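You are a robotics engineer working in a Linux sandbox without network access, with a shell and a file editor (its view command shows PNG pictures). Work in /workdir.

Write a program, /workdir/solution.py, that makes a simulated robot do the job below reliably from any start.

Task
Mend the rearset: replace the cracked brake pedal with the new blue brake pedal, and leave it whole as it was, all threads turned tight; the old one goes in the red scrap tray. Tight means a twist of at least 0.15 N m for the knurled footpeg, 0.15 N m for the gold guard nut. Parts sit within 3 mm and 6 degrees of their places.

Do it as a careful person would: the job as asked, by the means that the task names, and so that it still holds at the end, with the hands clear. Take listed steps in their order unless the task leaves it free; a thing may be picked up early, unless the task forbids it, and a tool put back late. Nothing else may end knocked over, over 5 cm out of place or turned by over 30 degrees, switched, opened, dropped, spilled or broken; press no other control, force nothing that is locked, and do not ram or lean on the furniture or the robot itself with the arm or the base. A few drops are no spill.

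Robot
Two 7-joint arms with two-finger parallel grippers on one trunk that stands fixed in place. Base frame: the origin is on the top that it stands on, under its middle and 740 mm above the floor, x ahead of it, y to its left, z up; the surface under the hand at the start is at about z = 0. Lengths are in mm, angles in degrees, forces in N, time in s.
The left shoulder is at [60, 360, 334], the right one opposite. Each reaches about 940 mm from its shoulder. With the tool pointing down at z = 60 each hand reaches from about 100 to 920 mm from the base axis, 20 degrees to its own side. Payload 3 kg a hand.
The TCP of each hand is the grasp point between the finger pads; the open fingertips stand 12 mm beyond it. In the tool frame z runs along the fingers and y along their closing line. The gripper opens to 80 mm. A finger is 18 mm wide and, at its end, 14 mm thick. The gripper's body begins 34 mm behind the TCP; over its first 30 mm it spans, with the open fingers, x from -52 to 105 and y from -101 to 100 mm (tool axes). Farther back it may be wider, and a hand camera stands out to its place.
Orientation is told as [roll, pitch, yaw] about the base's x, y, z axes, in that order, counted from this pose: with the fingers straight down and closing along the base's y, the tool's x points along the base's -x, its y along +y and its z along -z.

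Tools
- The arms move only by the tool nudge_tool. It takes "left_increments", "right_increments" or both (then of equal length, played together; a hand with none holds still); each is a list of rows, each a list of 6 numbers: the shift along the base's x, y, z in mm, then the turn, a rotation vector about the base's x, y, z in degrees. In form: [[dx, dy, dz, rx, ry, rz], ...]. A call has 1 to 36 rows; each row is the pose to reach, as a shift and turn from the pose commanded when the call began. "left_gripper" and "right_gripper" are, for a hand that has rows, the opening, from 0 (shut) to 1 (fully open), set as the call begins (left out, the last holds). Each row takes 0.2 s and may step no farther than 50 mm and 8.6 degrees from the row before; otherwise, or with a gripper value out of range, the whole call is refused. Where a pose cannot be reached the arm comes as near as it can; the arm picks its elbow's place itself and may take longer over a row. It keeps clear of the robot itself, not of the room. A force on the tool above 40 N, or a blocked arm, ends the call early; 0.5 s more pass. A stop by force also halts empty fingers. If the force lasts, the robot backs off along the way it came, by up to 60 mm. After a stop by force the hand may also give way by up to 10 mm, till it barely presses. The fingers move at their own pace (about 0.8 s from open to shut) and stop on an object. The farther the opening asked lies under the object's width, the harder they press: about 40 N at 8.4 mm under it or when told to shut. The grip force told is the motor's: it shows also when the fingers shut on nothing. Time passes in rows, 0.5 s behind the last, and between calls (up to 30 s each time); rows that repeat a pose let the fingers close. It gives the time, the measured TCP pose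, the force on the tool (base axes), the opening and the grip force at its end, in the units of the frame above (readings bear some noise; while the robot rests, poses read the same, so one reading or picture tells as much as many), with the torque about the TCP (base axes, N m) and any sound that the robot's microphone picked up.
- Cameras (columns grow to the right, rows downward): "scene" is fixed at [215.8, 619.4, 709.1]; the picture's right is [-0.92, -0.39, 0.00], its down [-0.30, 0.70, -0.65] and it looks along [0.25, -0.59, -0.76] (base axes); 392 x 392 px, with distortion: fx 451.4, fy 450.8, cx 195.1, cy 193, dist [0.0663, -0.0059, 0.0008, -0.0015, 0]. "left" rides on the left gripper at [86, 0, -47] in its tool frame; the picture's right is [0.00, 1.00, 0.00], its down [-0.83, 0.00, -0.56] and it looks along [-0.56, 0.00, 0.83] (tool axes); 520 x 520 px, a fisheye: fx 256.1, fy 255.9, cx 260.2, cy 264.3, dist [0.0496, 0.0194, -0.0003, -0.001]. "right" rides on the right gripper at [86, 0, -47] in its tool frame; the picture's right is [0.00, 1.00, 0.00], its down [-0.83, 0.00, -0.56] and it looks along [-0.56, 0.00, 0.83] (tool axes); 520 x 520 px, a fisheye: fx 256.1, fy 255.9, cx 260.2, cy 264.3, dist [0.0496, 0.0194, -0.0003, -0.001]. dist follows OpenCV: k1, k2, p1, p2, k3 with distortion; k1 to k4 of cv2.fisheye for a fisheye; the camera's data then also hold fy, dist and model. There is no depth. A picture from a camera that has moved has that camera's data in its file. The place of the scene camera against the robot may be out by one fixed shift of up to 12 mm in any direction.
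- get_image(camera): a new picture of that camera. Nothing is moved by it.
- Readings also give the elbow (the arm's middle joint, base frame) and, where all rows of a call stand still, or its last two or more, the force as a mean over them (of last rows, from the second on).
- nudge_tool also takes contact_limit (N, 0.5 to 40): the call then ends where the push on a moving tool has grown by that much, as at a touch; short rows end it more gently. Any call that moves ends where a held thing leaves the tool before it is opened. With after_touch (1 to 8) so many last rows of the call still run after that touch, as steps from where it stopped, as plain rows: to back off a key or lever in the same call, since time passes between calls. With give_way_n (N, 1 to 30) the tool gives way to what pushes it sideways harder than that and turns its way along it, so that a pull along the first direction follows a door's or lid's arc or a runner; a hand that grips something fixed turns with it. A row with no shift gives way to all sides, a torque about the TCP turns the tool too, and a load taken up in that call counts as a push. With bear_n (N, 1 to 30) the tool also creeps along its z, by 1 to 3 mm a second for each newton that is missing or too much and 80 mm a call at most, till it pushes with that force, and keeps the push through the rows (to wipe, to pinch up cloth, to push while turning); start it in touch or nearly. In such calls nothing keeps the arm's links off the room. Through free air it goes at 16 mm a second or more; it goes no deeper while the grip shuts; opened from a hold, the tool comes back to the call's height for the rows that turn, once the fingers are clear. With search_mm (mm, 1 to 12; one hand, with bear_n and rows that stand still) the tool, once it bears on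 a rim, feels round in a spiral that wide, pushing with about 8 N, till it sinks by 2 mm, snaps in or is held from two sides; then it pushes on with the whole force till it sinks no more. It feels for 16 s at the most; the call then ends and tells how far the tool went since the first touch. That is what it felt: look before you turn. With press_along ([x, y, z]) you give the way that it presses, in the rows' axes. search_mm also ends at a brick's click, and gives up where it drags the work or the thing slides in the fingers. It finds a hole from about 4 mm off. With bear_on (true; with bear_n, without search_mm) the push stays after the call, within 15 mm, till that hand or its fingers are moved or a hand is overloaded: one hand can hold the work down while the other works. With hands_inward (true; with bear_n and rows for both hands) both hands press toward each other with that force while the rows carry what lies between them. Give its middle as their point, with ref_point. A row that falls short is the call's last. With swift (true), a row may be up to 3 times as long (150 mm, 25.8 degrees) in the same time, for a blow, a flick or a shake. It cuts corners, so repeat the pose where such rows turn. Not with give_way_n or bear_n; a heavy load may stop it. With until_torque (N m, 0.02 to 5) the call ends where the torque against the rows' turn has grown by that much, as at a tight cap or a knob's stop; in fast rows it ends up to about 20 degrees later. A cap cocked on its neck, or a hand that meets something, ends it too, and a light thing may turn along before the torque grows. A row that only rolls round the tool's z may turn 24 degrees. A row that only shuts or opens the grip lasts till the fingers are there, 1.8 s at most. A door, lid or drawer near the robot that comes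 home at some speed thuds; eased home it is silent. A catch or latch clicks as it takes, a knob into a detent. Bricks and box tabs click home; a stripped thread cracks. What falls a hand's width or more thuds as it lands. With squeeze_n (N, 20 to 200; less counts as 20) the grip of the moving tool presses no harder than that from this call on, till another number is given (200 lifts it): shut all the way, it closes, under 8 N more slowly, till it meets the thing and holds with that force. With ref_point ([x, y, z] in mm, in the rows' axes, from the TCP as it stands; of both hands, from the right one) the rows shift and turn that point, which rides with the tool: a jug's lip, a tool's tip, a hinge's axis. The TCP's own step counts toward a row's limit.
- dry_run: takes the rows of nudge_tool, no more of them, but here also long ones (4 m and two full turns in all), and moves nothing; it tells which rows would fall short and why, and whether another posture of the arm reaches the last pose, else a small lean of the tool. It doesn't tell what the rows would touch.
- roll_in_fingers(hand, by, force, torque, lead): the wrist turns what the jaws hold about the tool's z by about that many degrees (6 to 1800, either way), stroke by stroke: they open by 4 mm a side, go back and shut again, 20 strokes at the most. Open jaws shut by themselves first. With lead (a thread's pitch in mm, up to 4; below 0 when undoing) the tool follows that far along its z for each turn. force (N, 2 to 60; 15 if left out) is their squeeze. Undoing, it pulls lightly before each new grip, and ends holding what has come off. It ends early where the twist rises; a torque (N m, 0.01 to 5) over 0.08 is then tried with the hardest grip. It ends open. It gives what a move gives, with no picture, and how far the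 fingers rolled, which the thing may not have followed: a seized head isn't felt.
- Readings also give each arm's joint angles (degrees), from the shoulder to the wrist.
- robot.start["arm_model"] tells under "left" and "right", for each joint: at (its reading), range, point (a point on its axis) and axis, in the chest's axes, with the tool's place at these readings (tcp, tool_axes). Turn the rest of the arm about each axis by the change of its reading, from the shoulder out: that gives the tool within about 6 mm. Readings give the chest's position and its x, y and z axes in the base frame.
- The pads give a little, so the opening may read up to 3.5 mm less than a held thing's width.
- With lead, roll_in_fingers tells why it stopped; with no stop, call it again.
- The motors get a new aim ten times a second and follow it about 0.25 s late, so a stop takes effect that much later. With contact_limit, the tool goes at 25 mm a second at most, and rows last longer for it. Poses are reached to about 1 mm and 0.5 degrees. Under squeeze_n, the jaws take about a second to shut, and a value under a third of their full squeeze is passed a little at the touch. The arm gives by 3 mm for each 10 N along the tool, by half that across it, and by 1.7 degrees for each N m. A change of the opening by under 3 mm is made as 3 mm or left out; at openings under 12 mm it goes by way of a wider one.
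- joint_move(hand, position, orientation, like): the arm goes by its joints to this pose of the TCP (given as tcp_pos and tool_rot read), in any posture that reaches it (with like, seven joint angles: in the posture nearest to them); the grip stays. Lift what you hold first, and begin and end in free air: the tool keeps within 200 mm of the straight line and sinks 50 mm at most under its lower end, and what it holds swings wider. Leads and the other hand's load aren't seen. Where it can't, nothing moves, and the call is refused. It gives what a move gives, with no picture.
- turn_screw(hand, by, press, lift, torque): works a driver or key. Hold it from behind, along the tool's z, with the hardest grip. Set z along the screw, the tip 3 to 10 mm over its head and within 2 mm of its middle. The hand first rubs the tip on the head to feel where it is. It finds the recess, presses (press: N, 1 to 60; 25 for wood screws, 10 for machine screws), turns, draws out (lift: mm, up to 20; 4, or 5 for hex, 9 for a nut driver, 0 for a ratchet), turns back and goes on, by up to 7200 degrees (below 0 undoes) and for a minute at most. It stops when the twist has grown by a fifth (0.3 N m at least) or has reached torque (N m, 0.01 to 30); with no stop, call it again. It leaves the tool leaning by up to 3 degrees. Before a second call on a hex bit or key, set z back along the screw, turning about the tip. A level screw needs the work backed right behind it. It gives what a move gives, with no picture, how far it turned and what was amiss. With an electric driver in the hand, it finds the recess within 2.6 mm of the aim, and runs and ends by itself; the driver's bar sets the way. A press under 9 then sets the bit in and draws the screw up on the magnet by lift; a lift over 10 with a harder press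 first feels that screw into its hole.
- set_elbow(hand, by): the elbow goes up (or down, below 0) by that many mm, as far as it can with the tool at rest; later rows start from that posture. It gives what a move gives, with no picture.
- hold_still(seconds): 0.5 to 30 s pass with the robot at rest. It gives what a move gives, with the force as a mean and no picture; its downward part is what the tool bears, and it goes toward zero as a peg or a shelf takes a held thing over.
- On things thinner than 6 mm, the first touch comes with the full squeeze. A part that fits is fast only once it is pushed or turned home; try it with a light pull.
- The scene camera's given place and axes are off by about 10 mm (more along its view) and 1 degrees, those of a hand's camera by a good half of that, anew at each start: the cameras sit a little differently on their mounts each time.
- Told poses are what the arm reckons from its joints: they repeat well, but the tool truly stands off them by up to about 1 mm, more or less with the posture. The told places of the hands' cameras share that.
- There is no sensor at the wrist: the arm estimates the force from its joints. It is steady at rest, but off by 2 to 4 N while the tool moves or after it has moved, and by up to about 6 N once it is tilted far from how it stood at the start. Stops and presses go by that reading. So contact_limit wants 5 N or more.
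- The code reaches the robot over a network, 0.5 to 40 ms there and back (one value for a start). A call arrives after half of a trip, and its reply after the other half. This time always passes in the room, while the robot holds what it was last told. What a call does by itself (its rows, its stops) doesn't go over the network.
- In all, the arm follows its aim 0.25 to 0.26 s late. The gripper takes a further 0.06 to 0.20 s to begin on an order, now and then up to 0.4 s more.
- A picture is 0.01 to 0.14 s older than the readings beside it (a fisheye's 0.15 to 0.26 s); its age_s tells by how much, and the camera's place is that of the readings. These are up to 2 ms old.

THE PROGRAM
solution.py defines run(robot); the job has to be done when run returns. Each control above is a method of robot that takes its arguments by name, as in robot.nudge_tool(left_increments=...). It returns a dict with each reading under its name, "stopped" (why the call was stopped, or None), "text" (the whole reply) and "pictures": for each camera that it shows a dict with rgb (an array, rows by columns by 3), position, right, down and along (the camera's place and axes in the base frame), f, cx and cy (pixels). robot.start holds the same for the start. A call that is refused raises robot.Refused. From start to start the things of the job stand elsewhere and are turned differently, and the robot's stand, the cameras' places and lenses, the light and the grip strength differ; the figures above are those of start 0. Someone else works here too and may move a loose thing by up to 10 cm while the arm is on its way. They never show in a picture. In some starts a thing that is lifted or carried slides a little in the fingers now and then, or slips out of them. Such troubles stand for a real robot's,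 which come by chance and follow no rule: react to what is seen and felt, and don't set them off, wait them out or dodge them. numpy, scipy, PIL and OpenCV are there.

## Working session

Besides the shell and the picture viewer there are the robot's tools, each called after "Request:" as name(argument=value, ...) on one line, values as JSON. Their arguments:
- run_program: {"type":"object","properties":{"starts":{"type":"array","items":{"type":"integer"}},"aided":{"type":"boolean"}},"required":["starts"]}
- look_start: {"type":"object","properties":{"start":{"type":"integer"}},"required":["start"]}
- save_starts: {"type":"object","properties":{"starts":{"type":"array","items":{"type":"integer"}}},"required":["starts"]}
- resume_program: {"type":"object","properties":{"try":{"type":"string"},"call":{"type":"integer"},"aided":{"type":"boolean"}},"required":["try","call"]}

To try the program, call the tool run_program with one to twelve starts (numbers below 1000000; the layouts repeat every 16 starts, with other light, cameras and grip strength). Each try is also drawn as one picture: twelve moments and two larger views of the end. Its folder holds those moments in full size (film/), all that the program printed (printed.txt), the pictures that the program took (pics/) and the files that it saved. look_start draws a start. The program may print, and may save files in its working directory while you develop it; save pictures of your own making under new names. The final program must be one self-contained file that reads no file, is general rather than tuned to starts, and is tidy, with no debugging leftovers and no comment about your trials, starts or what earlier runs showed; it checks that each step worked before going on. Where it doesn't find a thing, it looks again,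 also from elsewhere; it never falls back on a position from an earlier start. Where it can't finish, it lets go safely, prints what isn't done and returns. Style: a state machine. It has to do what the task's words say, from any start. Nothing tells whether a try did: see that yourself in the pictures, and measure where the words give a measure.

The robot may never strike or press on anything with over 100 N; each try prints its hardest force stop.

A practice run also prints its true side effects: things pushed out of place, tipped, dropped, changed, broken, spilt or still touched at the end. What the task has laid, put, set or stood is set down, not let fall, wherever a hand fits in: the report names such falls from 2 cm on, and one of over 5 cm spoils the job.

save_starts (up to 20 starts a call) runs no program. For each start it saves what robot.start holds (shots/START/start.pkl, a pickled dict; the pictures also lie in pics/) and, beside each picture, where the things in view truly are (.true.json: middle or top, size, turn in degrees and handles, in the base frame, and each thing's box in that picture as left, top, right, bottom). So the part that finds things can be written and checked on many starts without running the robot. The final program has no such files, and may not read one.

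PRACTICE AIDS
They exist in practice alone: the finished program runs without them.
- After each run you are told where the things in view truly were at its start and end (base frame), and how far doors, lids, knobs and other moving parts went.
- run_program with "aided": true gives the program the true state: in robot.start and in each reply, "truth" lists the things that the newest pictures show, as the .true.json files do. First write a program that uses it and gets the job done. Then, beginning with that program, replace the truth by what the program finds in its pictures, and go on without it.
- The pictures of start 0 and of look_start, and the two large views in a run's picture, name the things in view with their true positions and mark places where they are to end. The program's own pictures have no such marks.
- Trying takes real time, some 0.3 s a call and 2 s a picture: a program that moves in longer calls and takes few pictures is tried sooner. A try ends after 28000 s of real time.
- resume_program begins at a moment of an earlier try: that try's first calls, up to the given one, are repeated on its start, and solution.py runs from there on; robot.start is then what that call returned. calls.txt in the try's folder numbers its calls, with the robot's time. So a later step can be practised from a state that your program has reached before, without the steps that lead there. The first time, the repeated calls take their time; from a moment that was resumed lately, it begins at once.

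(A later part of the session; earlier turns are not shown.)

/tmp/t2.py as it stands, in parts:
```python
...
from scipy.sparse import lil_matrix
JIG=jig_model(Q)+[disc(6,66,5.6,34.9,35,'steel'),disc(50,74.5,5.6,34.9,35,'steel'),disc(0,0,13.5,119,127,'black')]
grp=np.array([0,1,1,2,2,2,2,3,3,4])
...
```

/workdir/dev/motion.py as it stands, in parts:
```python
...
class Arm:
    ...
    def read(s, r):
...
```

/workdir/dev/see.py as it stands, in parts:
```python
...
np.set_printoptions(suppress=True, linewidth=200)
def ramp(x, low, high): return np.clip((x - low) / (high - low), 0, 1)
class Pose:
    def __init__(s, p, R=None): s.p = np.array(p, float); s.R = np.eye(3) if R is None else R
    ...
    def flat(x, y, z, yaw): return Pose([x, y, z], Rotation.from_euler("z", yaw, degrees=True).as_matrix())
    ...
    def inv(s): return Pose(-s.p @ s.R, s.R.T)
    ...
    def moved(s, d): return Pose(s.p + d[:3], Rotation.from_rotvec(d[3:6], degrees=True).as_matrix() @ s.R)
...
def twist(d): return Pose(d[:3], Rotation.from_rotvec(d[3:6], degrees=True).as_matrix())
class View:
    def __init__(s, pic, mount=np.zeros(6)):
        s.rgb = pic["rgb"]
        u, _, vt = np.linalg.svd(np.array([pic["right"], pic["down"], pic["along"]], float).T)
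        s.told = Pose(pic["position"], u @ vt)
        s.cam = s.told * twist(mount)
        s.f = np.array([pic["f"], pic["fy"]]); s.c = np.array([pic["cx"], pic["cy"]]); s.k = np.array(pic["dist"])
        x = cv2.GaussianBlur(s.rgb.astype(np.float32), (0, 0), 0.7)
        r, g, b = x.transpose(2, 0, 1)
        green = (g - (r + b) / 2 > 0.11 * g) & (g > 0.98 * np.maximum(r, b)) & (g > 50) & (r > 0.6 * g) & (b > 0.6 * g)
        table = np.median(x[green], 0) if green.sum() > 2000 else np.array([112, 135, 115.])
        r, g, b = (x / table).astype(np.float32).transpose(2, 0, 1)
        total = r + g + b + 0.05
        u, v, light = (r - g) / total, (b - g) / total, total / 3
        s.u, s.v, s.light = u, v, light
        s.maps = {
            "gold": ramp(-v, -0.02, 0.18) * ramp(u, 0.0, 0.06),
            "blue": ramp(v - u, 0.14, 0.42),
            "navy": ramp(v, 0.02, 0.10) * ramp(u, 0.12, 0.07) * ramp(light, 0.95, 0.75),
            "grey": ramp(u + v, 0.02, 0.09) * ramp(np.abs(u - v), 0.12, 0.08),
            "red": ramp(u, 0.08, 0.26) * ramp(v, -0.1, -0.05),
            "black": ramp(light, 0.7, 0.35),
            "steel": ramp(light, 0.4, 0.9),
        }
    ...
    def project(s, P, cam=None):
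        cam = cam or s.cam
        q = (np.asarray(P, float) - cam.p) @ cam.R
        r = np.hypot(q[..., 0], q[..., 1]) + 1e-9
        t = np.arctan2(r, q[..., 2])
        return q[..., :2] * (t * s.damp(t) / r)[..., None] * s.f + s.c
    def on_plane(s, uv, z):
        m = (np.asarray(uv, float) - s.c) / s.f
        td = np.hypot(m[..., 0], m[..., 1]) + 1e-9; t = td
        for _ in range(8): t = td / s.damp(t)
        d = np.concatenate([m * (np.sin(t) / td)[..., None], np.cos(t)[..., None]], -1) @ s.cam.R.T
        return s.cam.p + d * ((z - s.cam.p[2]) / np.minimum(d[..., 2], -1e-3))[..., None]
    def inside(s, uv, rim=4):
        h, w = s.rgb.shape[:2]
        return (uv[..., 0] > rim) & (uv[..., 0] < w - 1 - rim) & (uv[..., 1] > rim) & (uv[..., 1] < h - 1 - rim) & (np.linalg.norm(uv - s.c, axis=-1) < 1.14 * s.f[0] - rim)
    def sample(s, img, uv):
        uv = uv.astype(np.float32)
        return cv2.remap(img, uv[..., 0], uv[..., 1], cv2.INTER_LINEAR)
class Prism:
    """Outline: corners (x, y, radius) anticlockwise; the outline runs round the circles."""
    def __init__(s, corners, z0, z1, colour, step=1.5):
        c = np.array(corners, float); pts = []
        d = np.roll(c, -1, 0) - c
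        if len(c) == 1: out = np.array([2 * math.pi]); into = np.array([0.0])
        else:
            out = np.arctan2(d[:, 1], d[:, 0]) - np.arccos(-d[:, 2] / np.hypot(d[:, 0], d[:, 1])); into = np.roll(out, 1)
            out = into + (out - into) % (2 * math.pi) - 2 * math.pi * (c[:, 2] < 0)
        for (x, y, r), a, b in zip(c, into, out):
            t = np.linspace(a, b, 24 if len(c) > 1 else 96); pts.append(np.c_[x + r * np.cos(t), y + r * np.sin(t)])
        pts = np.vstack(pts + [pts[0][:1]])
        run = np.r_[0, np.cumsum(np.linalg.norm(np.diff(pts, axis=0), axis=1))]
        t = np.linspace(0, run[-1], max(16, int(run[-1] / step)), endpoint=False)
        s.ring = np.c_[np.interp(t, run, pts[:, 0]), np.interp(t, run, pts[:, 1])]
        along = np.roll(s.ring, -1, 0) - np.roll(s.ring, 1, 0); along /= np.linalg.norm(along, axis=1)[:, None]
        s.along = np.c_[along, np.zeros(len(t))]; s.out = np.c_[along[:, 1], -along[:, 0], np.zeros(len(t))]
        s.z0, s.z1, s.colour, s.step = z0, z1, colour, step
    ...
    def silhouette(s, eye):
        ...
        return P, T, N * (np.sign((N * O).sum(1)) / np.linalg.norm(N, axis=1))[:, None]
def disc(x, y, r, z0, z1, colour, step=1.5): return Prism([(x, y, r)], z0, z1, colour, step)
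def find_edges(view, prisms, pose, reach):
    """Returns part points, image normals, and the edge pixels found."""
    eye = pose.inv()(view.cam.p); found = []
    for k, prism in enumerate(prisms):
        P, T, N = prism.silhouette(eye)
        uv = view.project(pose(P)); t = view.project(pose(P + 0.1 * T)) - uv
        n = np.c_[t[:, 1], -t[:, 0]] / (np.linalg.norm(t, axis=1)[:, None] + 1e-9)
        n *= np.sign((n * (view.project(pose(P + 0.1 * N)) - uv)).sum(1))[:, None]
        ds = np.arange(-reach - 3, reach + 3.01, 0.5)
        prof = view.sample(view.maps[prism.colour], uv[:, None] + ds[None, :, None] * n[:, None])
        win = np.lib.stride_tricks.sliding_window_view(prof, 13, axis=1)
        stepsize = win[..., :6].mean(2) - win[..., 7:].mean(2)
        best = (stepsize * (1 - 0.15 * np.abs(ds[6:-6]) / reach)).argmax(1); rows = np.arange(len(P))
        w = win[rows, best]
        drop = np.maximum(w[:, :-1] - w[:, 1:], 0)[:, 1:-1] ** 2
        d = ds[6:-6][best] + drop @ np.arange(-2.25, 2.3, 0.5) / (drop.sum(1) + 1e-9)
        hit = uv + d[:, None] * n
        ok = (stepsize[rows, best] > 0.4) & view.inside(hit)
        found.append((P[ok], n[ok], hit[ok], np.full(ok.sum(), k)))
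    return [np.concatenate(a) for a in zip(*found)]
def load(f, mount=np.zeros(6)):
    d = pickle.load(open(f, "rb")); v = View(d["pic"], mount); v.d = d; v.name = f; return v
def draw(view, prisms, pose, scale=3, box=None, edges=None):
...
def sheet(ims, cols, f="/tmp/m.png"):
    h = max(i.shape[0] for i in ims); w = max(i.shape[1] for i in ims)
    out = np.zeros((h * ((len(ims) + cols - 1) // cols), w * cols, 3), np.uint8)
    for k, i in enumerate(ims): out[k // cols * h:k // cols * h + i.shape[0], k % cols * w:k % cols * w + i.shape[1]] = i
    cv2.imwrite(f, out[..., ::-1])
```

```bash
cd /workdir; python3 - <<'E'
import re
s=open('dev/see.py').read()
s=s.replace('''        hit = uv + d[:, None] * n
''','''        if MODE:
            fine = np.arange(-3, 3.01, 0.5)
            for _ in range(2):
                c = view.sample(view.lin, uv[:, None] + (d[:, None] + fine)[..., None] * n[:, None])
                if MODE == 2 and prism.colour not in ("black", "steel"): c = c - c.mean(2, keepdims=True)
                drop = np.einsum("ijk,ik->ij", c[:, :-1] - c[:, 1:], c[:, 1:4].mean(1) - c[:, -4:-1].mean(1))
                drop = np.maximum(drop, 0) ** 2 * np.hanning(14)[1:-1]
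                d = d + drop @ (fine[:-1] + 0.25) / (drop.sum(1) + 1e-9)
        hit = uv + d[:, None] * n
''')
s=s.replace("        r, g, b = (x / table)","        s.lin = (x / table).astype(np.float32)\n        r, g, b = (x / table)")
s=s.replace("def ramp(","import os\nMODE = int(os.environ.get('MODE', 1))\ndef ramp(")
open('dev/see.py','w').write(s)
E
sed -i 's/^Q=.*/Q=[110,-58,102,99,-47,91,12,-74,46,-24,52,11,63,8]/' /tmp/t1.py; sed -i 's/disc(0,0,13.5,119/disc(0,0,13,119/' /tmp/t2.py
for m in 1 2; do MODE=$m python3 /tmp/t2.py | tail -n +8; done
```

```text
0.22069855977207017
[[ 0.04 -0.05 -1.86]
 [-0.01  0.   -0.83]
 [ 0.01 -0.   -0.9 ]
 [-0.16 -0.16 -0.58]
 [-0.17  0.11 -0.59]
 [ 0.37 -0.16 -0.64]
 [ 0.41  0.18 -0.74]
 [ 0.09  0.07 -0.22]
 [ 0.26  0.62 -0.23]
 [ 0.08 -0.11 -1.13]] [0.29 0.11 4.25 1.72 2.21 0.  ]
[[  -1.75    3.15  -17.23   -0.58    0.22   -0.18  228.32   38.83  -97.62    0.09   -0.05    0.1     0.07   -1.19   -0.13]
 [  -1.03   -2.68    1.33    0.27    0.02    0.27  227.72   39.65  -97.76    0.09    0.13    0.01   -0.05   -1.09   -1.17]
 [   3.03    0.3     1.33   -0.35    0.06   -0.28  252.62 -103.55  -80.44    0.02    0.08    0.03    0.04   -1.15    0.01]
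 [  -5.09   -4.3     2.77   -0.2     0.15    0.29  251.73 -103.37  -80.44    0.04    0.1    -0.03   -0.09   -1.22    0.11]
 [   3.8     1.09  -10.25   -0.53    0.4    -0.37  177.55   -5.1   -95.88    0.13    0.17    0.     -0.04   -1.09    0.3 ]
 [  -4.08   -3.35    4.9    -0.62   -0.18    0.47  178.02   -5.18  -96.12    0.09    0.      0.13    0.08   -1.29    0.51]
 [   2.26    5.59    5.53   -0.41   -0.66    0.17  177.79 -132.42 -102.2     0.     -0.07    0.15    0.07   -1.38   -0.69]
 [  -2.72    0.29   -0.14    0.13   -0.06   -0.45  177.18 -132.54 -101.99    0.06    0.08    0.03   -0.05   -0.95   -0.33]
 [  -1.23   -1.3    -5.22   -0.2    -0.17    0.11  235.9    64.47  -92.03    0.11    0.12    0.01   -0.04   -1.04   -0.68]
 [  -1.54   -7.9    -2.26    0.06    0.23    0.    234.73   65.21  -92.1    -0.03   -0.14    0.1     0.15   -1.53    0.32]
 [  -8.59    1.92    3.89    0.35    0.3     0.14  202.09   42.27  -89.45    0.15    0.1     0.04   -0.01   -1.23   -0.36]
 [  -2.87   -6.9    -7.83    0.3     0.19   -0.68  202.03   42.03  -89.54    0.12    0.14   -0.01   -0.05   -1.2    -0.72]]
[np.float64(0.21), np.float64(0.3), np.float64(0.17), np.float64(0.18), np.float64(0.38)]
[np.float64(0.18), np.float64(0.25), np.float64(0.22), np.float64(0.21), np.float64(0.6)]
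[np.float64(0.2), np.float64(0.35), np.float64(0.18), np.float64(0.18), np.float64(0.42)]
[np.float64(0.15), np.float64(0.28), np.float64(0.19), np.float64(0.17), np.float64(0.45)]
0.2423269110705564
[[ 0.17 -0.12 -1.58]
 [-0.01 -0.   -0.36]
 [ 0.01  0.   -0.45]
 [-0.19 -0.17 -0.62]
 [-0.22  0.12 -0.63]
 [ 0.37 -0.15 -0.67]
 [ 0.39  0.2  -0.77]
 [ 0.06  0.08 -0.23]
 [ 0.23  0.63 -0.25]
 [ 0.03 -0.1  -1.11]] [0.14 0.05 5.44 0.98 2.21 0.  ]
[[  -1.79    3.25  -17.27   -0.55    0.23   -0.19  228.29   38.79  -97.61   -0.5    -0.46    0.11    0.07   -1.2    -0.07]
 [  -1.1    -2.59    1.28    0.29    0.04    0.26  227.71   39.65  -97.75   -0.35   -0.31    0.01   -0.04   -1.11   -1.08]
 [   3.04    0.37    1.29   -0.34    0.05   -0.27  252.61 -103.59  -80.47   -0.4    -0.26    0.04    0.04   -1.14    0.04]
 [  -5.17   -4.18    2.8    -0.18    0.16    0.3   251.75 -103.36  -80.45   -0.24   -0.2    -0.03   -0.09   -1.24    0.08]
 [   3.74    1.13  -10.23   -0.52    0.41   -0.35  177.49   -5.14  -95.91   -0.74   -0.19    0.01   -0.04   -1.09    0.33]
 [  -4.18   -3.24    4.81   -0.61   -0.16    0.48  178.     -5.19  -96.11   -0.5    -0.42    0.13    0.08   -1.34    0.65]
 [   2.11    5.32    5.74   -0.43   -0.63    0.2   177.81 -132.41 -102.22   -0.38   -0.43    0.15    0.07   -1.35   -1.03]
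 [  -2.83    0.36   -0.12    0.14   -0.03   -0.46  177.17 -132.56 -101.97   -0.3    -0.25    0.03   -0.05   -0.97   -0.33]
 [  -1.23   -1.16   -5.24   -0.18   -0.17    0.08  235.89   64.42  -91.99   -0.46   -0.23    0.01   -0.04   -1.06   -0.58]
 [  -1.54   -7.7    -2.43    0.09    0.22    0.01  234.71   65.21  -92.12   -0.62   -0.54    0.12    0.16   -1.51    0.56]
 [  -8.64    1.96    3.93    0.36    0.3     0.13  202.09   42.25  -89.44   -0.26   -0.39    0.04   -0.01   -1.26   -0.35]
 [  -2.88   -6.79   -7.86    0.32    0.17   -0.62  202.02   42.04  -89.6    -0.5    -0.28   -0.01   -0.05   -1.22   -0.64]]
[np.float64(0.28), np.float64(0.32), np.float64(0.17), np.float64(0.18), np.float64(0.38)]
[np.float64(0.23), np.float64(0.29), np.float64(0.21), np.float64(0.2), np.float64(0.59)]
[np.float64(0.24), np.float64(0.34), np.float64(0.18), np.float64(0.18), np.float64(0.43)]
[np.float64(0.17), np.float64(0.28), np.float64(0.18), np.float64(0.17), np.float64(0.45)]
```

```bash
cd /workdir; python3 - <<'E'
s=open('dev/see.py').read()
s=s.replace("import os\nMODE = int(os.environ.get('MODE', 1))\n","MODE = 1\n")
s+='''
STUDS = ((-74, 46), (-24, 52))
PLATE = [Prism([(108.2, -56.1, 2), (108.2, 100.1, 2), (-108.2, 100.1, 2), (-108.2, -56.1, 2)], 2.1, 5.9, "navy", 4)]
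BOLTS = [disc(x, y, 4.4, 10.9, 11.1, "steel") for x in (-99.3, 99.3) for y in (-47.15, 91.15)] + [disc(6.1, 66.1, 5.6, 34.4, 34.6, "steel"), disc(50.25, 75.1, 5.6, 34.4, 34.6, "steel")]
JNUTS = [disc(x, y, 11, 63.5, 72.9, "gold", 2) for x, y in STUDS]
def calib(views, pose, mount=np.zeros(6), reaches=(25, 16, 10, 6, 3, 2, 2), model=None):
    x = np.r_[mount, pose.p[:2], pose.yaw]
    for reach in reaches:
        pose = Pose.flat(x[6], x[7], 0, x[8])
        for v in views: v.cam = v.told * twist(x[:6])
        E = [find_edges(v, model or PLATE + JNUTS + (BOLTS if reach < 8 else []), pose, reach) for v in views]
        def res(x):
            pose = Pose.flat(x[6], x[7], 0, x[8]); t = twist(x[:6])
            return np.concatenate([((hit - v.project(pose(P), v.told * t)) * n).sum(1) for v, (P, n, hit, k) in zip(views, E)])
        r = least_squares(res, x, loss="cauchy", f_scale=max(0.4, reach / 5)); x = r.x
    for v in views: v.cam = v.told * twist(x[:6])
    return x, r
def ortho(v, pose, z, x0, x1, y0, y1, res=5, grid=10):
    xs = np.arange(x0, x1, 1 / res); ys = np.arange(y1, y0, -1 / res); X, Y = np.meshgrid(xs, ys)
    uv = v.project(pose(np.stack([X, Y, np.full_like(X, z)], -1))).astype(np.float32)
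    im = cv2.remap(v.rgb, uv[..., 0], uv[..., 1], cv2.INTER_CUBIC); ov = im.copy()
    if not grid: return im
    for x in range(int(math.ceil(x0 / grid) * grid), x1, grid):
        u = int((x - x0) * res); cv2.line(ov, (u, 0), (u, im.shape[0]), (255, 255, 0) if x else (255, 0, 255), 1)
        if x % (2 * grid) == 0: cv2.putText(im, str(x), (u + 1, 12), 0, 0.4, (255, 255, 255), 1)
    for y in range(int(math.ceil(y0 / grid) * grid), y1, grid):
        u = int((y1 - y) * res); cv2.line(ov, (0, u), (im.shape[1], u), (255, 255, 0) if y else (255, 0, 255), 1)
        if y % (2 * grid) == 0: cv2.putText(im, str(y), (1, u - 1), 0, 0.4, (255, 255, 255), 1)
    return cv2.addWeighted(im, 0.8, ov, 0.2, 0)
'''
open('dev/see.py','w').write(s)
E
cat > /tmp/t3.py <<'E'
import sys; sys.path.insert(0,'/workdir/dev')
from see import *
R='/workdir/runs/'
vs=[load(R+f+'.pkl') for f in ['004_start0/s0','004_start0/s1','004_start0/s2','005_start0/a0','007_start0/g4','007_start0/g1','008_start0/c4','008_start0/c0','008_start0/c2']]
x,r=calib(vs,Pose.flat(241,-54,0,-100)); print(x.round(3),np.median(abs(r.fun)))
M=x[:6]; J=Pose.flat(x[6],x[7],0,x[8]); pickle.dump(x,open('/tmp/x0.pkl','wb'))
L=lambda f:load(R+f+'.pkl',M)
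B=Pose.flat(271.3,-279,0,-67)
ims=[ortho(L('007_start0/g3'),J,59,-110,10,-25,85,6),ortho(L('007_start0/g2'),J,59,-110,10,-25,85,6)]
a=np.hstack(ims)
b=ortho(L('004_start0/p1'),B,12,-70,170,-35,25,6); c=ortho(L('004_start0/p2'),B,12,-70,170,-35,25,6)
sheet([np.vstack([a,b,c])],1)
E
python3 /tmp/t3.py
```

```text
[ -5.373   2.451  13.064  -0.414  -0.699  -0.367 241.304 -53.841 -99.919] 0.2772470151767672
```

View /tmp/m.png

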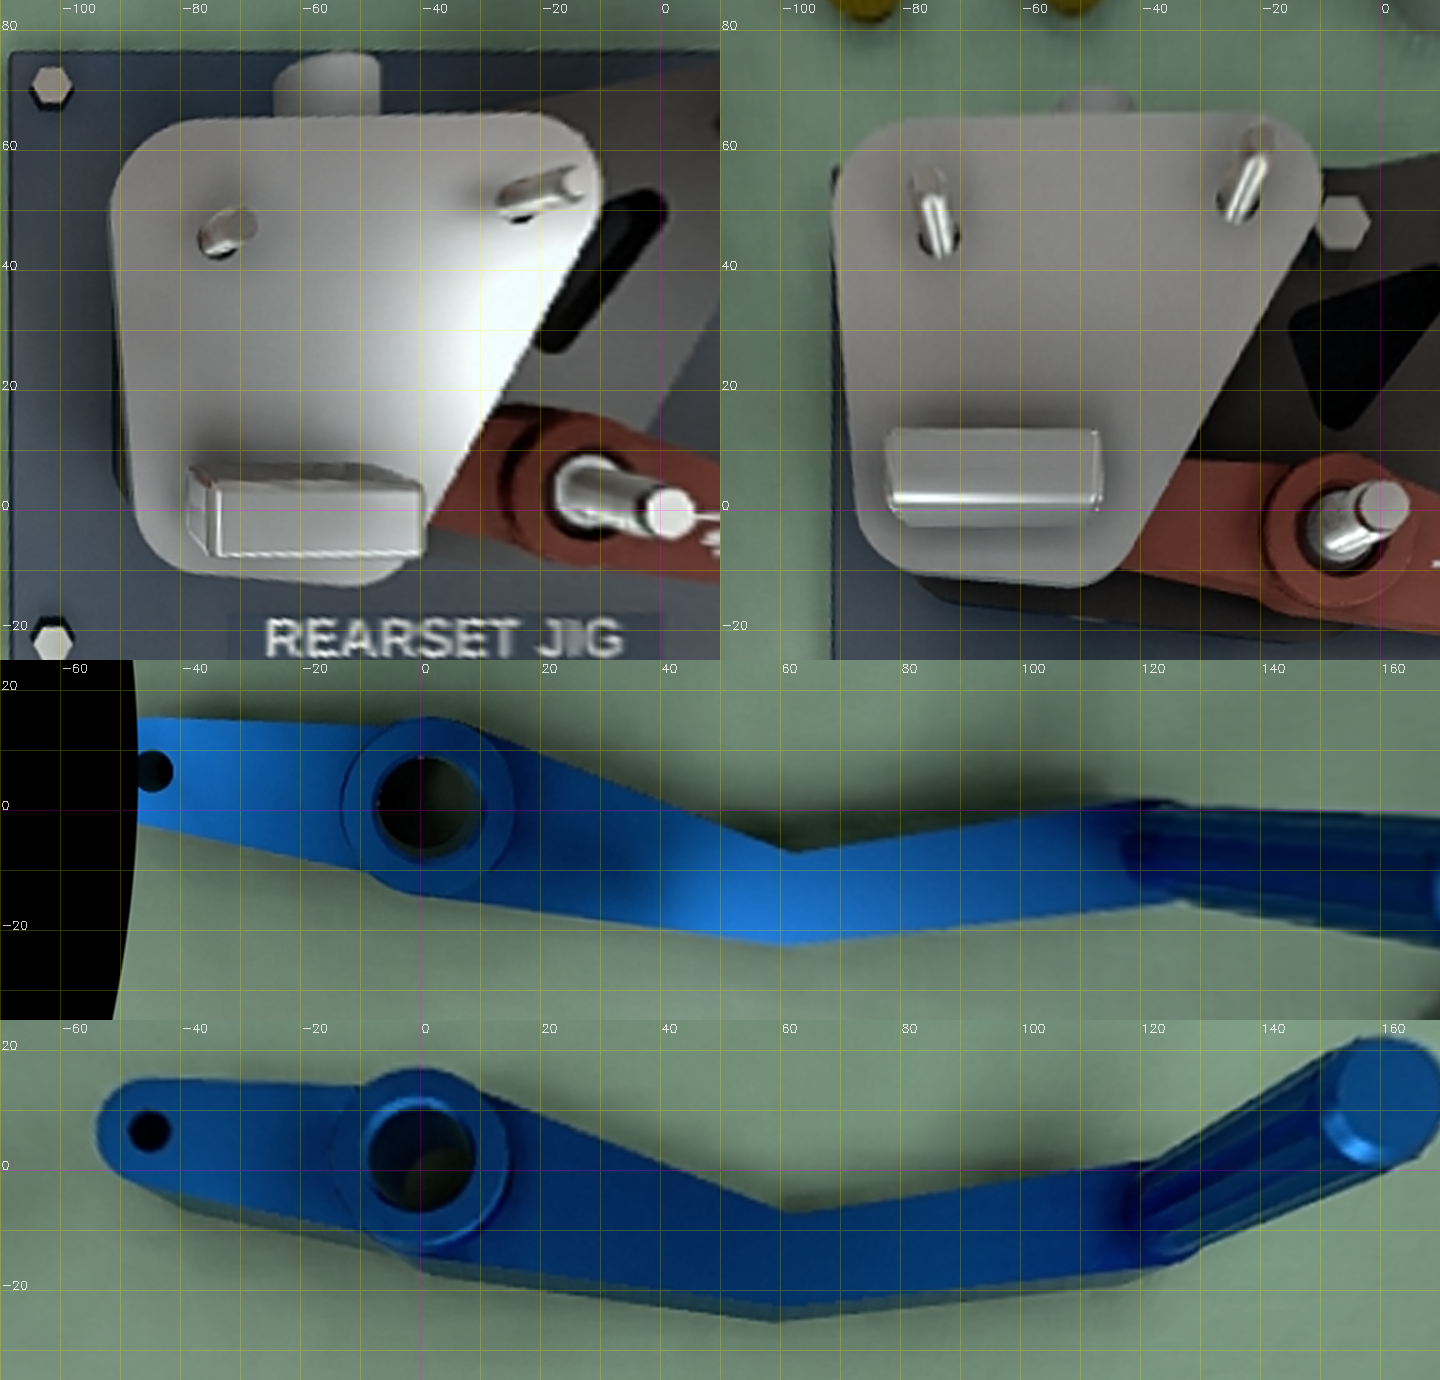

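```bash
cd /workdir; python3 - <<'E'
s=open('dev/see.py').read()
a=s.index('def find_edges'); b=s.index('def load(')
s=s[:a]+'''def find_edges(view, prisms, pose, reach, crisp=False):
    """Returns part points, image normals, and the edge pixels found."""
    eye = pose.inv()(view.cam.p); found = []
    for k, prism in enumerate(prisms):
        P, T, N = prism.silhouette(eye)
        if crisp and prism.mirror:
            top = P * [1, 1, 0] + [0, 0, prism.z1 if eye[2] > prism.z0 else prism.z0]
            keep = np.linalg.norm(np.cross(top - P, P - eye), axis=1) < 1e9
            keep = (np.abs(((top - P) * N).sum(1)) < 0.3) & (np.abs(T[:, 2]) < 0.5)
            P, T, N = top[keep], T[keep], N[keep]
        if not len(P): continue
        uv = view.project(pose(P)); t = view.project(pose(P + 0.1 * T)) - uv
        n = np.c_[t[:, 1], -t[:, 0]] / (np.linalg.norm(t, axis=1)[:, None] + 1e-9)
        n *= np.sign((n * (view.project(pose(P + 0.1 * N)) - uv)).sum(1))[:, None]
        d, ok = np.zeros(len(P)), np.ones(len(P), bool)
        if prism.colour:
            ds = np.arange(-reach - 3, reach + 3.01, 0.5)
            prof = view.sample(view.maps[prism.colour], uv[:, None] + ds[None, :, None] * n[:, None])
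            win = np.lib.stride_tricks.sliding_window_view(prof, 13, axis=1)
            step = win[..., :6].mean(2) - win[..., 7:].mean(2)
            best = (step * (1 - 0.15 * np.abs(ds[6:-6]) / reach)).argmax(1)
            d, ok = ds[6:-6][best], step[np.arange(len(P)), best] > 0.4
        elif not crisp: continue
        fine = np.arange(-3, 3.01, 0.5)
        for _ in range(3):
            c = view.sample(view.lin, uv[:, None] + (d[:, None] + fine)[..., None] * n[:, None])
            contrast = c[:, 1:4].mean(1) - c[:, -4:-1].mean(1)
            drop = np.maximum(np.einsum("ijk,ik->ij", c[:, :-1] - c[:, 1:], contrast), 0) ** 2 * np.hanning(14)[1:-1]
            d = d + drop @ (fine[:-1] + 0.25) / (drop.sum(1) + 1e-12)
        hit = uv + d[:, None] * n
        ok &= view.inside(hit) & (np.linalg.norm(contrast, axis=1) > 0.15)
        found.append((P[ok], n[ok], hit[ok], np.full(ok.sum(), k)))
    return [np.concatenate(a) for a in zip(*found)]
def fit(views, prisms, pose, free=(0, 1, 5), reaches=(12, 7, 4, 2, 2, 2)):
    free = list(free)
    for reach in reaches:
        E = [find_edges(v, prisms, pose, reach, reach <= 2) for v in views]
        def res(x):
            d = np.zeros(6); d[free] = x; p = pose.moved(d)
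            return np.concatenate([((hit - v.project(p(P))) * n).sum(1) for v, (P, n, hit, k) in zip(views, E)] + [0.05 * x])
        r = least_squares(res, np.zeros(len(free)), loss="cauchy", f_scale=max(0.4, reach / 5))
        d = np.zeros(6); d[free] = r.x; pose = pose.moved(d)
    return pose, r.fun, E
'''+s[b:]
s=s.replace("def __init__(s, corners, z0, z1, colour, step=1.5):","def __init__(s, corners, z0, z1, colour, step=1.5, mirror=False):\n        s.mirror = mirror; s.corners = corners")
s=s.replace("def disc(x, y, r, z0, z1, colour, step=1.5): return Prism([(x, y, r)], z0, z1, colour, step)","def disc(x, y, r, z0, z1, colour, step=1.5, mirror=False): return Prism([(x, y, r)], z0, z1, colour, step, mirror)")
open('dev/see.py','w').write(s)
E
cat > /tmp/t4.py <<'E'
import sys; sys.path.insert(0,'/workdir/dev')
from see import *
R='/workdir/runs/'; x=pickle.load(open('/tmp/x0.pkl','rb')); M=x[:6]; J=Pose.flat(x[6],x[7],0,x[8])
L=lambda f:load(R+f+'.pkl',M)
def sd(pr,xy):
    d=xy[:,None]-pr.ring[None]; i=np.linalg.norm(d,axis=2).argmin(1); return (d[np.arange(len(xy)),i]*pr.out[i,:2]).sum(1)
def shape(make,q,views,poses,prior=0.3):
    q=np.array(q,float); q0=q.copy()
    for it in range(4):
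        m=make(q,1.0); E=[]
        for i,v in enumerate(views):
            poses[i],r,e=fit([v],m,poses[i],reaches=(8,4,2,2) if it==0 else (2,)); E.append(e[0])
        def res(z):
            m=make(z[:len(q)],0.3); out=[(z[:len(q)]-q0)*prior]
            for i,(v,(P,n,hit,k)) in enumerate(zip(views,E)):
                d=z[len(q)+3*i:][:3]; p=poses[i].moved(np.array([d[0],d[1],0,0,0,d[2]]))
                for kk in set(k):
                    s=k==kk; zz=np.where(P[s,2]>(m[kk].z0+m[kk].z1)/2-.2,m[kk].z1,m[kk].z0)
                    out.append(sd(m[kk],p.inv()(v.on_plane(hit[s],zz+p.p[2]))[:,:2])*2)
            return np.concatenate(out)
        r=least_squares(res,np.r_[q,np.zeros(3*len(views))],loss='cauchy',f_scale=0.4,diff_step=None,max_nfev=8); q=r.x[:len(q)]
        print(np.median(abs(r.fun)).round(3),q.round(2))
    for v,p in zip(views,poses): print(v.name[-22:],p)
    return q,poses,E
if sys.argv[1]=='g':
    def make(q,st): return [Prism(q[:12].reshape(4,3),0,q[12],'grey',st,True),disc(-10,43,q[13],q[12]-.1,q[12],None,st/2),disc(40,49,q[13],q[12]-.1,q[12],None,st/2)]
    q=[-12,46,16,-12,-2,11.5,14,-5,10.5,40,49.5,14,5,3.75]
    views=[L('008_start0/'+n) for n in 'r4 r5 c0 c6 c5 c2'.split()]; poses=[Pose.flat(94,-109.5,0,-100) for v in views]
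    q,poses,E=shape(make,q,views,poses)
else:
    def make(q,st): return [Prism([(-46,6,q[0]),(0,0,q[1])],0,q[2],'blue',st,True),Prism([(0,0,q[3]),q[4:7]],0,q[2],'blue',st,True),Prism([q[4:7],q[7:10]],0,q[2],'blue',st,True),
       disc(0,0,q[10],0,q[11],'blue',st,True),disc(q[7],q[8],q[12],12,q[13],'blue',st,True),disc(-46,6,q[14],q[2]-.1,q[2],None,st/2),disc(0,0,q[15],q[11]-.1,q[11],None,st/2)]
    q=[9,12,12,14,60,-15,8,122,-7.5,8.5,14.5,16,7.7,46,3.3,8.8]
    views=[L('004_start0/'+n) for n in 'p0 p1 p2'.split()]+[L('009_start0/'+n) for n in 't0 t1'.split()]; poses=[Pose.flat(271.3,-279,0,-67) for v in views]
    q,poses,E=shape(make,q,views,poses)
sheet([draw(v,make(q,1.5),p,2.5 if sys.argv[1]=='g' else 1.5,200 if sys.argv[1]=='g' else 340,e[2]) for v,p,e in zip(views,poses,E)],3,'/tmp/%s.png'%sys.argv[1])
E
time python3 /tmp/t4.py g; time python3 /tmp/t4.py p
```

```text
0.159 [-11.74  46.62  16.5  -11.97  -1.74  11.4   13.05  -4.7   10.32  40.78  50.94  13.12   4.63   3.37]
0.152 [-11.68  46.26  16.91 -11.88  -1.34  11.81  12.23  -3.55  11.6   40.81  50.94  13.13   4.48   3.37]
0.156 [-11.66  46.33  16.87 -11.9   -1.41  11.75  12.15  -3.38  11.76  40.83  50.96  13.13   4.43   3.36]
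0.153 [-11.67  46.37  16.83 -11.9   -1.51  11.66  12.19  -3.45  11.7   40.83  50.97  13.13   4.43   3.36]
runs/008_start0/r4.pkl ([  94.11 -108.33    0.  ] [  0.     0.   -99.94])
runs/008_start0/r5.pkl ([  94.47 -109.29    0.  ] [  0.     0.   -99.87])
runs/008_start0/c0.pkl ([  95.22 -109.06    0.  ] [  0.     0.   -99.83])
runs/008_start0/c6.pkl ([  94.2 -109.2    0. ] [   0.      0.   -100.03])
runs/008_start0/c5.pkl ([  94.27 -108.94    0.  ] [   0.      0.   -100.27])
runs/008_start0/c2.pkl ([  94.61 -109.2     0.  ] [  0.     0.   -99.98])
0.217 [  8.83  13.19  12.25  14.93  60.04 -15.61   7.47 121.97  -7.4    8.82  14.75  14.86   6.65  46.03   3.36   8.66]
0.184 [  8.91  13.11  11.99  14.96  60.23 -15.82   7.46 122.65  -7.69   8.73  14.8   14.4    6.64  45.52   3.37   8.58]
0.18 [  8.91  13.11  11.96  14.97  60.25 -15.86   7.44 123.    -7.73   8.69  14.81  14.34   6.56  45.36   3.38   8.56]
0.177 [  8.92  13.11  11.95  14.97  60.26 -15.87   7.43 122.97  -7.74   8.67  14.82  14.32   6.51  45.4    3.37   8.55]
runs/004_start0/p0.pkl ([ 272.38 -280.06    0.  ] [  0.     0.   -66.84])
runs/004_start0/p1.pkl ([ 272.43 -279.88    0.  ] [  0.     0.   -66.88])
runs/004_start0/p2.pkl ([ 272.32 -279.58    0.  ] [  0.    0.  -66.8])
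runs/009_start0/t0.pkl ([ 272.67 -278.65    0.  ] [  0.     0.   -66.68])
runs/009_start0/t1.pkl ([ 272.57 -279.36    0.  ] [  0.     0.   -66.78])
real	0m16.008s
user	0m18.246s
sys	0m0.111s

real	0m24.838s
user	0m27.110s
sys	0m0.066s
```

View /tmp/g.png

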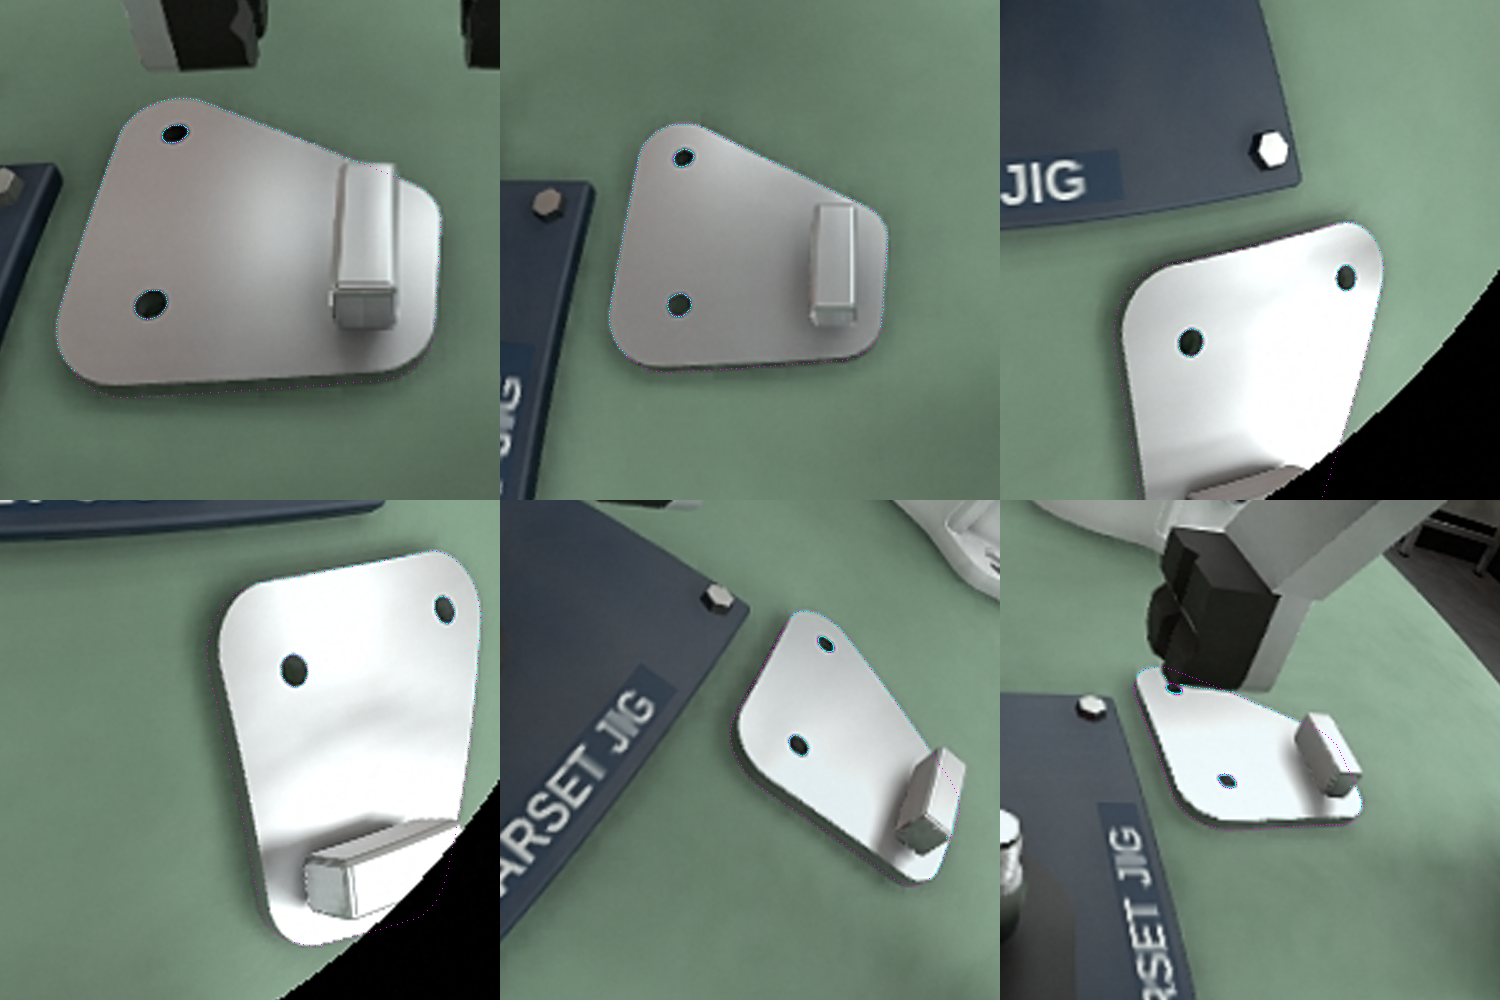

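```bash
cd /workdir; cat > /tmp/t5.py <<'E'
import sys; sys.path.insert(0,'/workdir/dev')
from see import *
for st in (1,4,7,9,10,15):
    for A in 'LR':
        al=[load(f'runs/011_start{st}/{A}c{k}.pkl') for k in range(6)]+[load(f'runs/011_start{st}/{A}s0.pkl')]
        peg=[t for t in al[0].d['truth'] if 'footpeg' in t['name']][0]
        p0=Pose.flat(peg['centre'][0],peg['centre'][1],0,peg['yaw'])
        x7,r=calib(al,p0)
        x,r=calib(al[:4],p0); J=Pose.flat(x[6],x[7],0,x[8]); out=[]
        for v in al[:6]:
            v.cam=v.told*twist(x[:6])
            p,rr,E=fit([v],PLATE+JNUTS+BOLTS,J,reaches=(3,2,2)); out.append((p([-40,25,0])-J([-40,25,0]))[:2])
        print(st,A,(x-x7).round(2),np.array(out).round(2).tolist())
E
python3 /tmp/t5.py; grep -l dry_run runs/*/solution.py; grep -h -A3 -i "dry" runs/00[2-7]*/printed.txt | head -30
```

```text
1 L [ 9.02  0.79  0.46  0.14 -4.09  5.88 -1.4   2.99 -7.18] [[0.05, 0.06], [0.13, -0.16], [-0.16, -0.11], [0.03, 0.22], [-3.05, 4.87], [-1.18, 3.48]]
1 R [-16.99   1.48   0.96   0.     8.37 -12.33   3.61  -5.9   14.91] [[0.01, 0.11], [-0.02, 0.01], [0.1, 0.03], [-0.07, -0.1], [0.43, 0.6], [-5.03, -5.88]]
4 L [-12.85   0.64   0.56   0.06   6.46  -9.54   4.04  -3.57  11.52] [[0.3, 0.06], [-0.23, -0.23], [0.14, 0.11], [-0.19, 0.04], [5.87, -3.65], [5.17, -2.64]]
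4 R [11.    0.57  0.41  0.03 -5.37  7.76 -2.75  3.6  -9.44] [[0.07, 0.22], [-0.03, -0.25], [0.05, 0.03], [-0.1, -0.09], [3.22, -2.64], [2.21, -2.26]]
7 L [-6.02  0.11  0.11  0.1   2.76 -4.05  1.02 -2.08  4.92] [[0.05, -0.01], [-0.1, -0.01], [0.07, 0.04], [-0.04, -0.05], [4.78, -4.25], [2.21, -1.25]]
7 R [ 1.63 -0.15  0.12  0.01 -0.88  1.37 -0.44  0.79 -1.61] [[-0.18, -0.11], [0.04, 0.15], [-0.03, -0.02], [0.07, -0.02], [1.87, 0.8], [1.19, -0.03]]
9 L [-3.18  0.03 -0.05  0.02  1.7  -2.38  0.49 -1.23  2.91] [[-0.12, 0.02], [0.07, -0.01], [-0.02, 0.09], [0.06, -0.11], [3.16, -0.15], [1.46, -0.34]]
9 R [ 0.24 -0.12 -0.01 -0.02 -0.1   0.08 -0.24  0.13 -0.12] [[0.0, 0.0], [-0.0, -0.03], [-0.01, 0.02], [0.01, -0.0], [0.72, 0.36], [0.58, -0.71]]
10 L [ 1.76  0.4  -0.01  0.12 -0.75  0.98 -0.25  0.47 -1.25] [[0.18, -0.37], [-0.18, 0.12], [-0.02, -0.03], [0.03, 0.18], [-1.17, 1.17], [-0.08, 1.08]]
10 R [ 7.63  0.54  0.46  0.05 -3.37  4.79 -1.35  2.38 -5.84] [[-0.28, 0.21], [0.21, -0.02], [-0.12, -0.1], [0.02, -0.04], [4.28, 4.19], [2.81, 2.64]]
15 L [ 3.82 -0.06 -0.12  0.07 -1.83  2.48 -0.76  1.21 -3.1 ] [[-0.0, 0.08], [0.01, -0.04], [0.03, 0.0], [-0.07, -0.05], [-2.73, 2.97], [-0.29, 2.03]]
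15 R [ 3.55  0.45  0.1   0.12 -1.49  2.08 -0.65  1.01 -2.57] [[-0.09, -0.08], [-0.02, 0.03], [-0.03, 0.17], [0.09, -0.08], [2.12, 2.43], [1.24, 0.71]]
```

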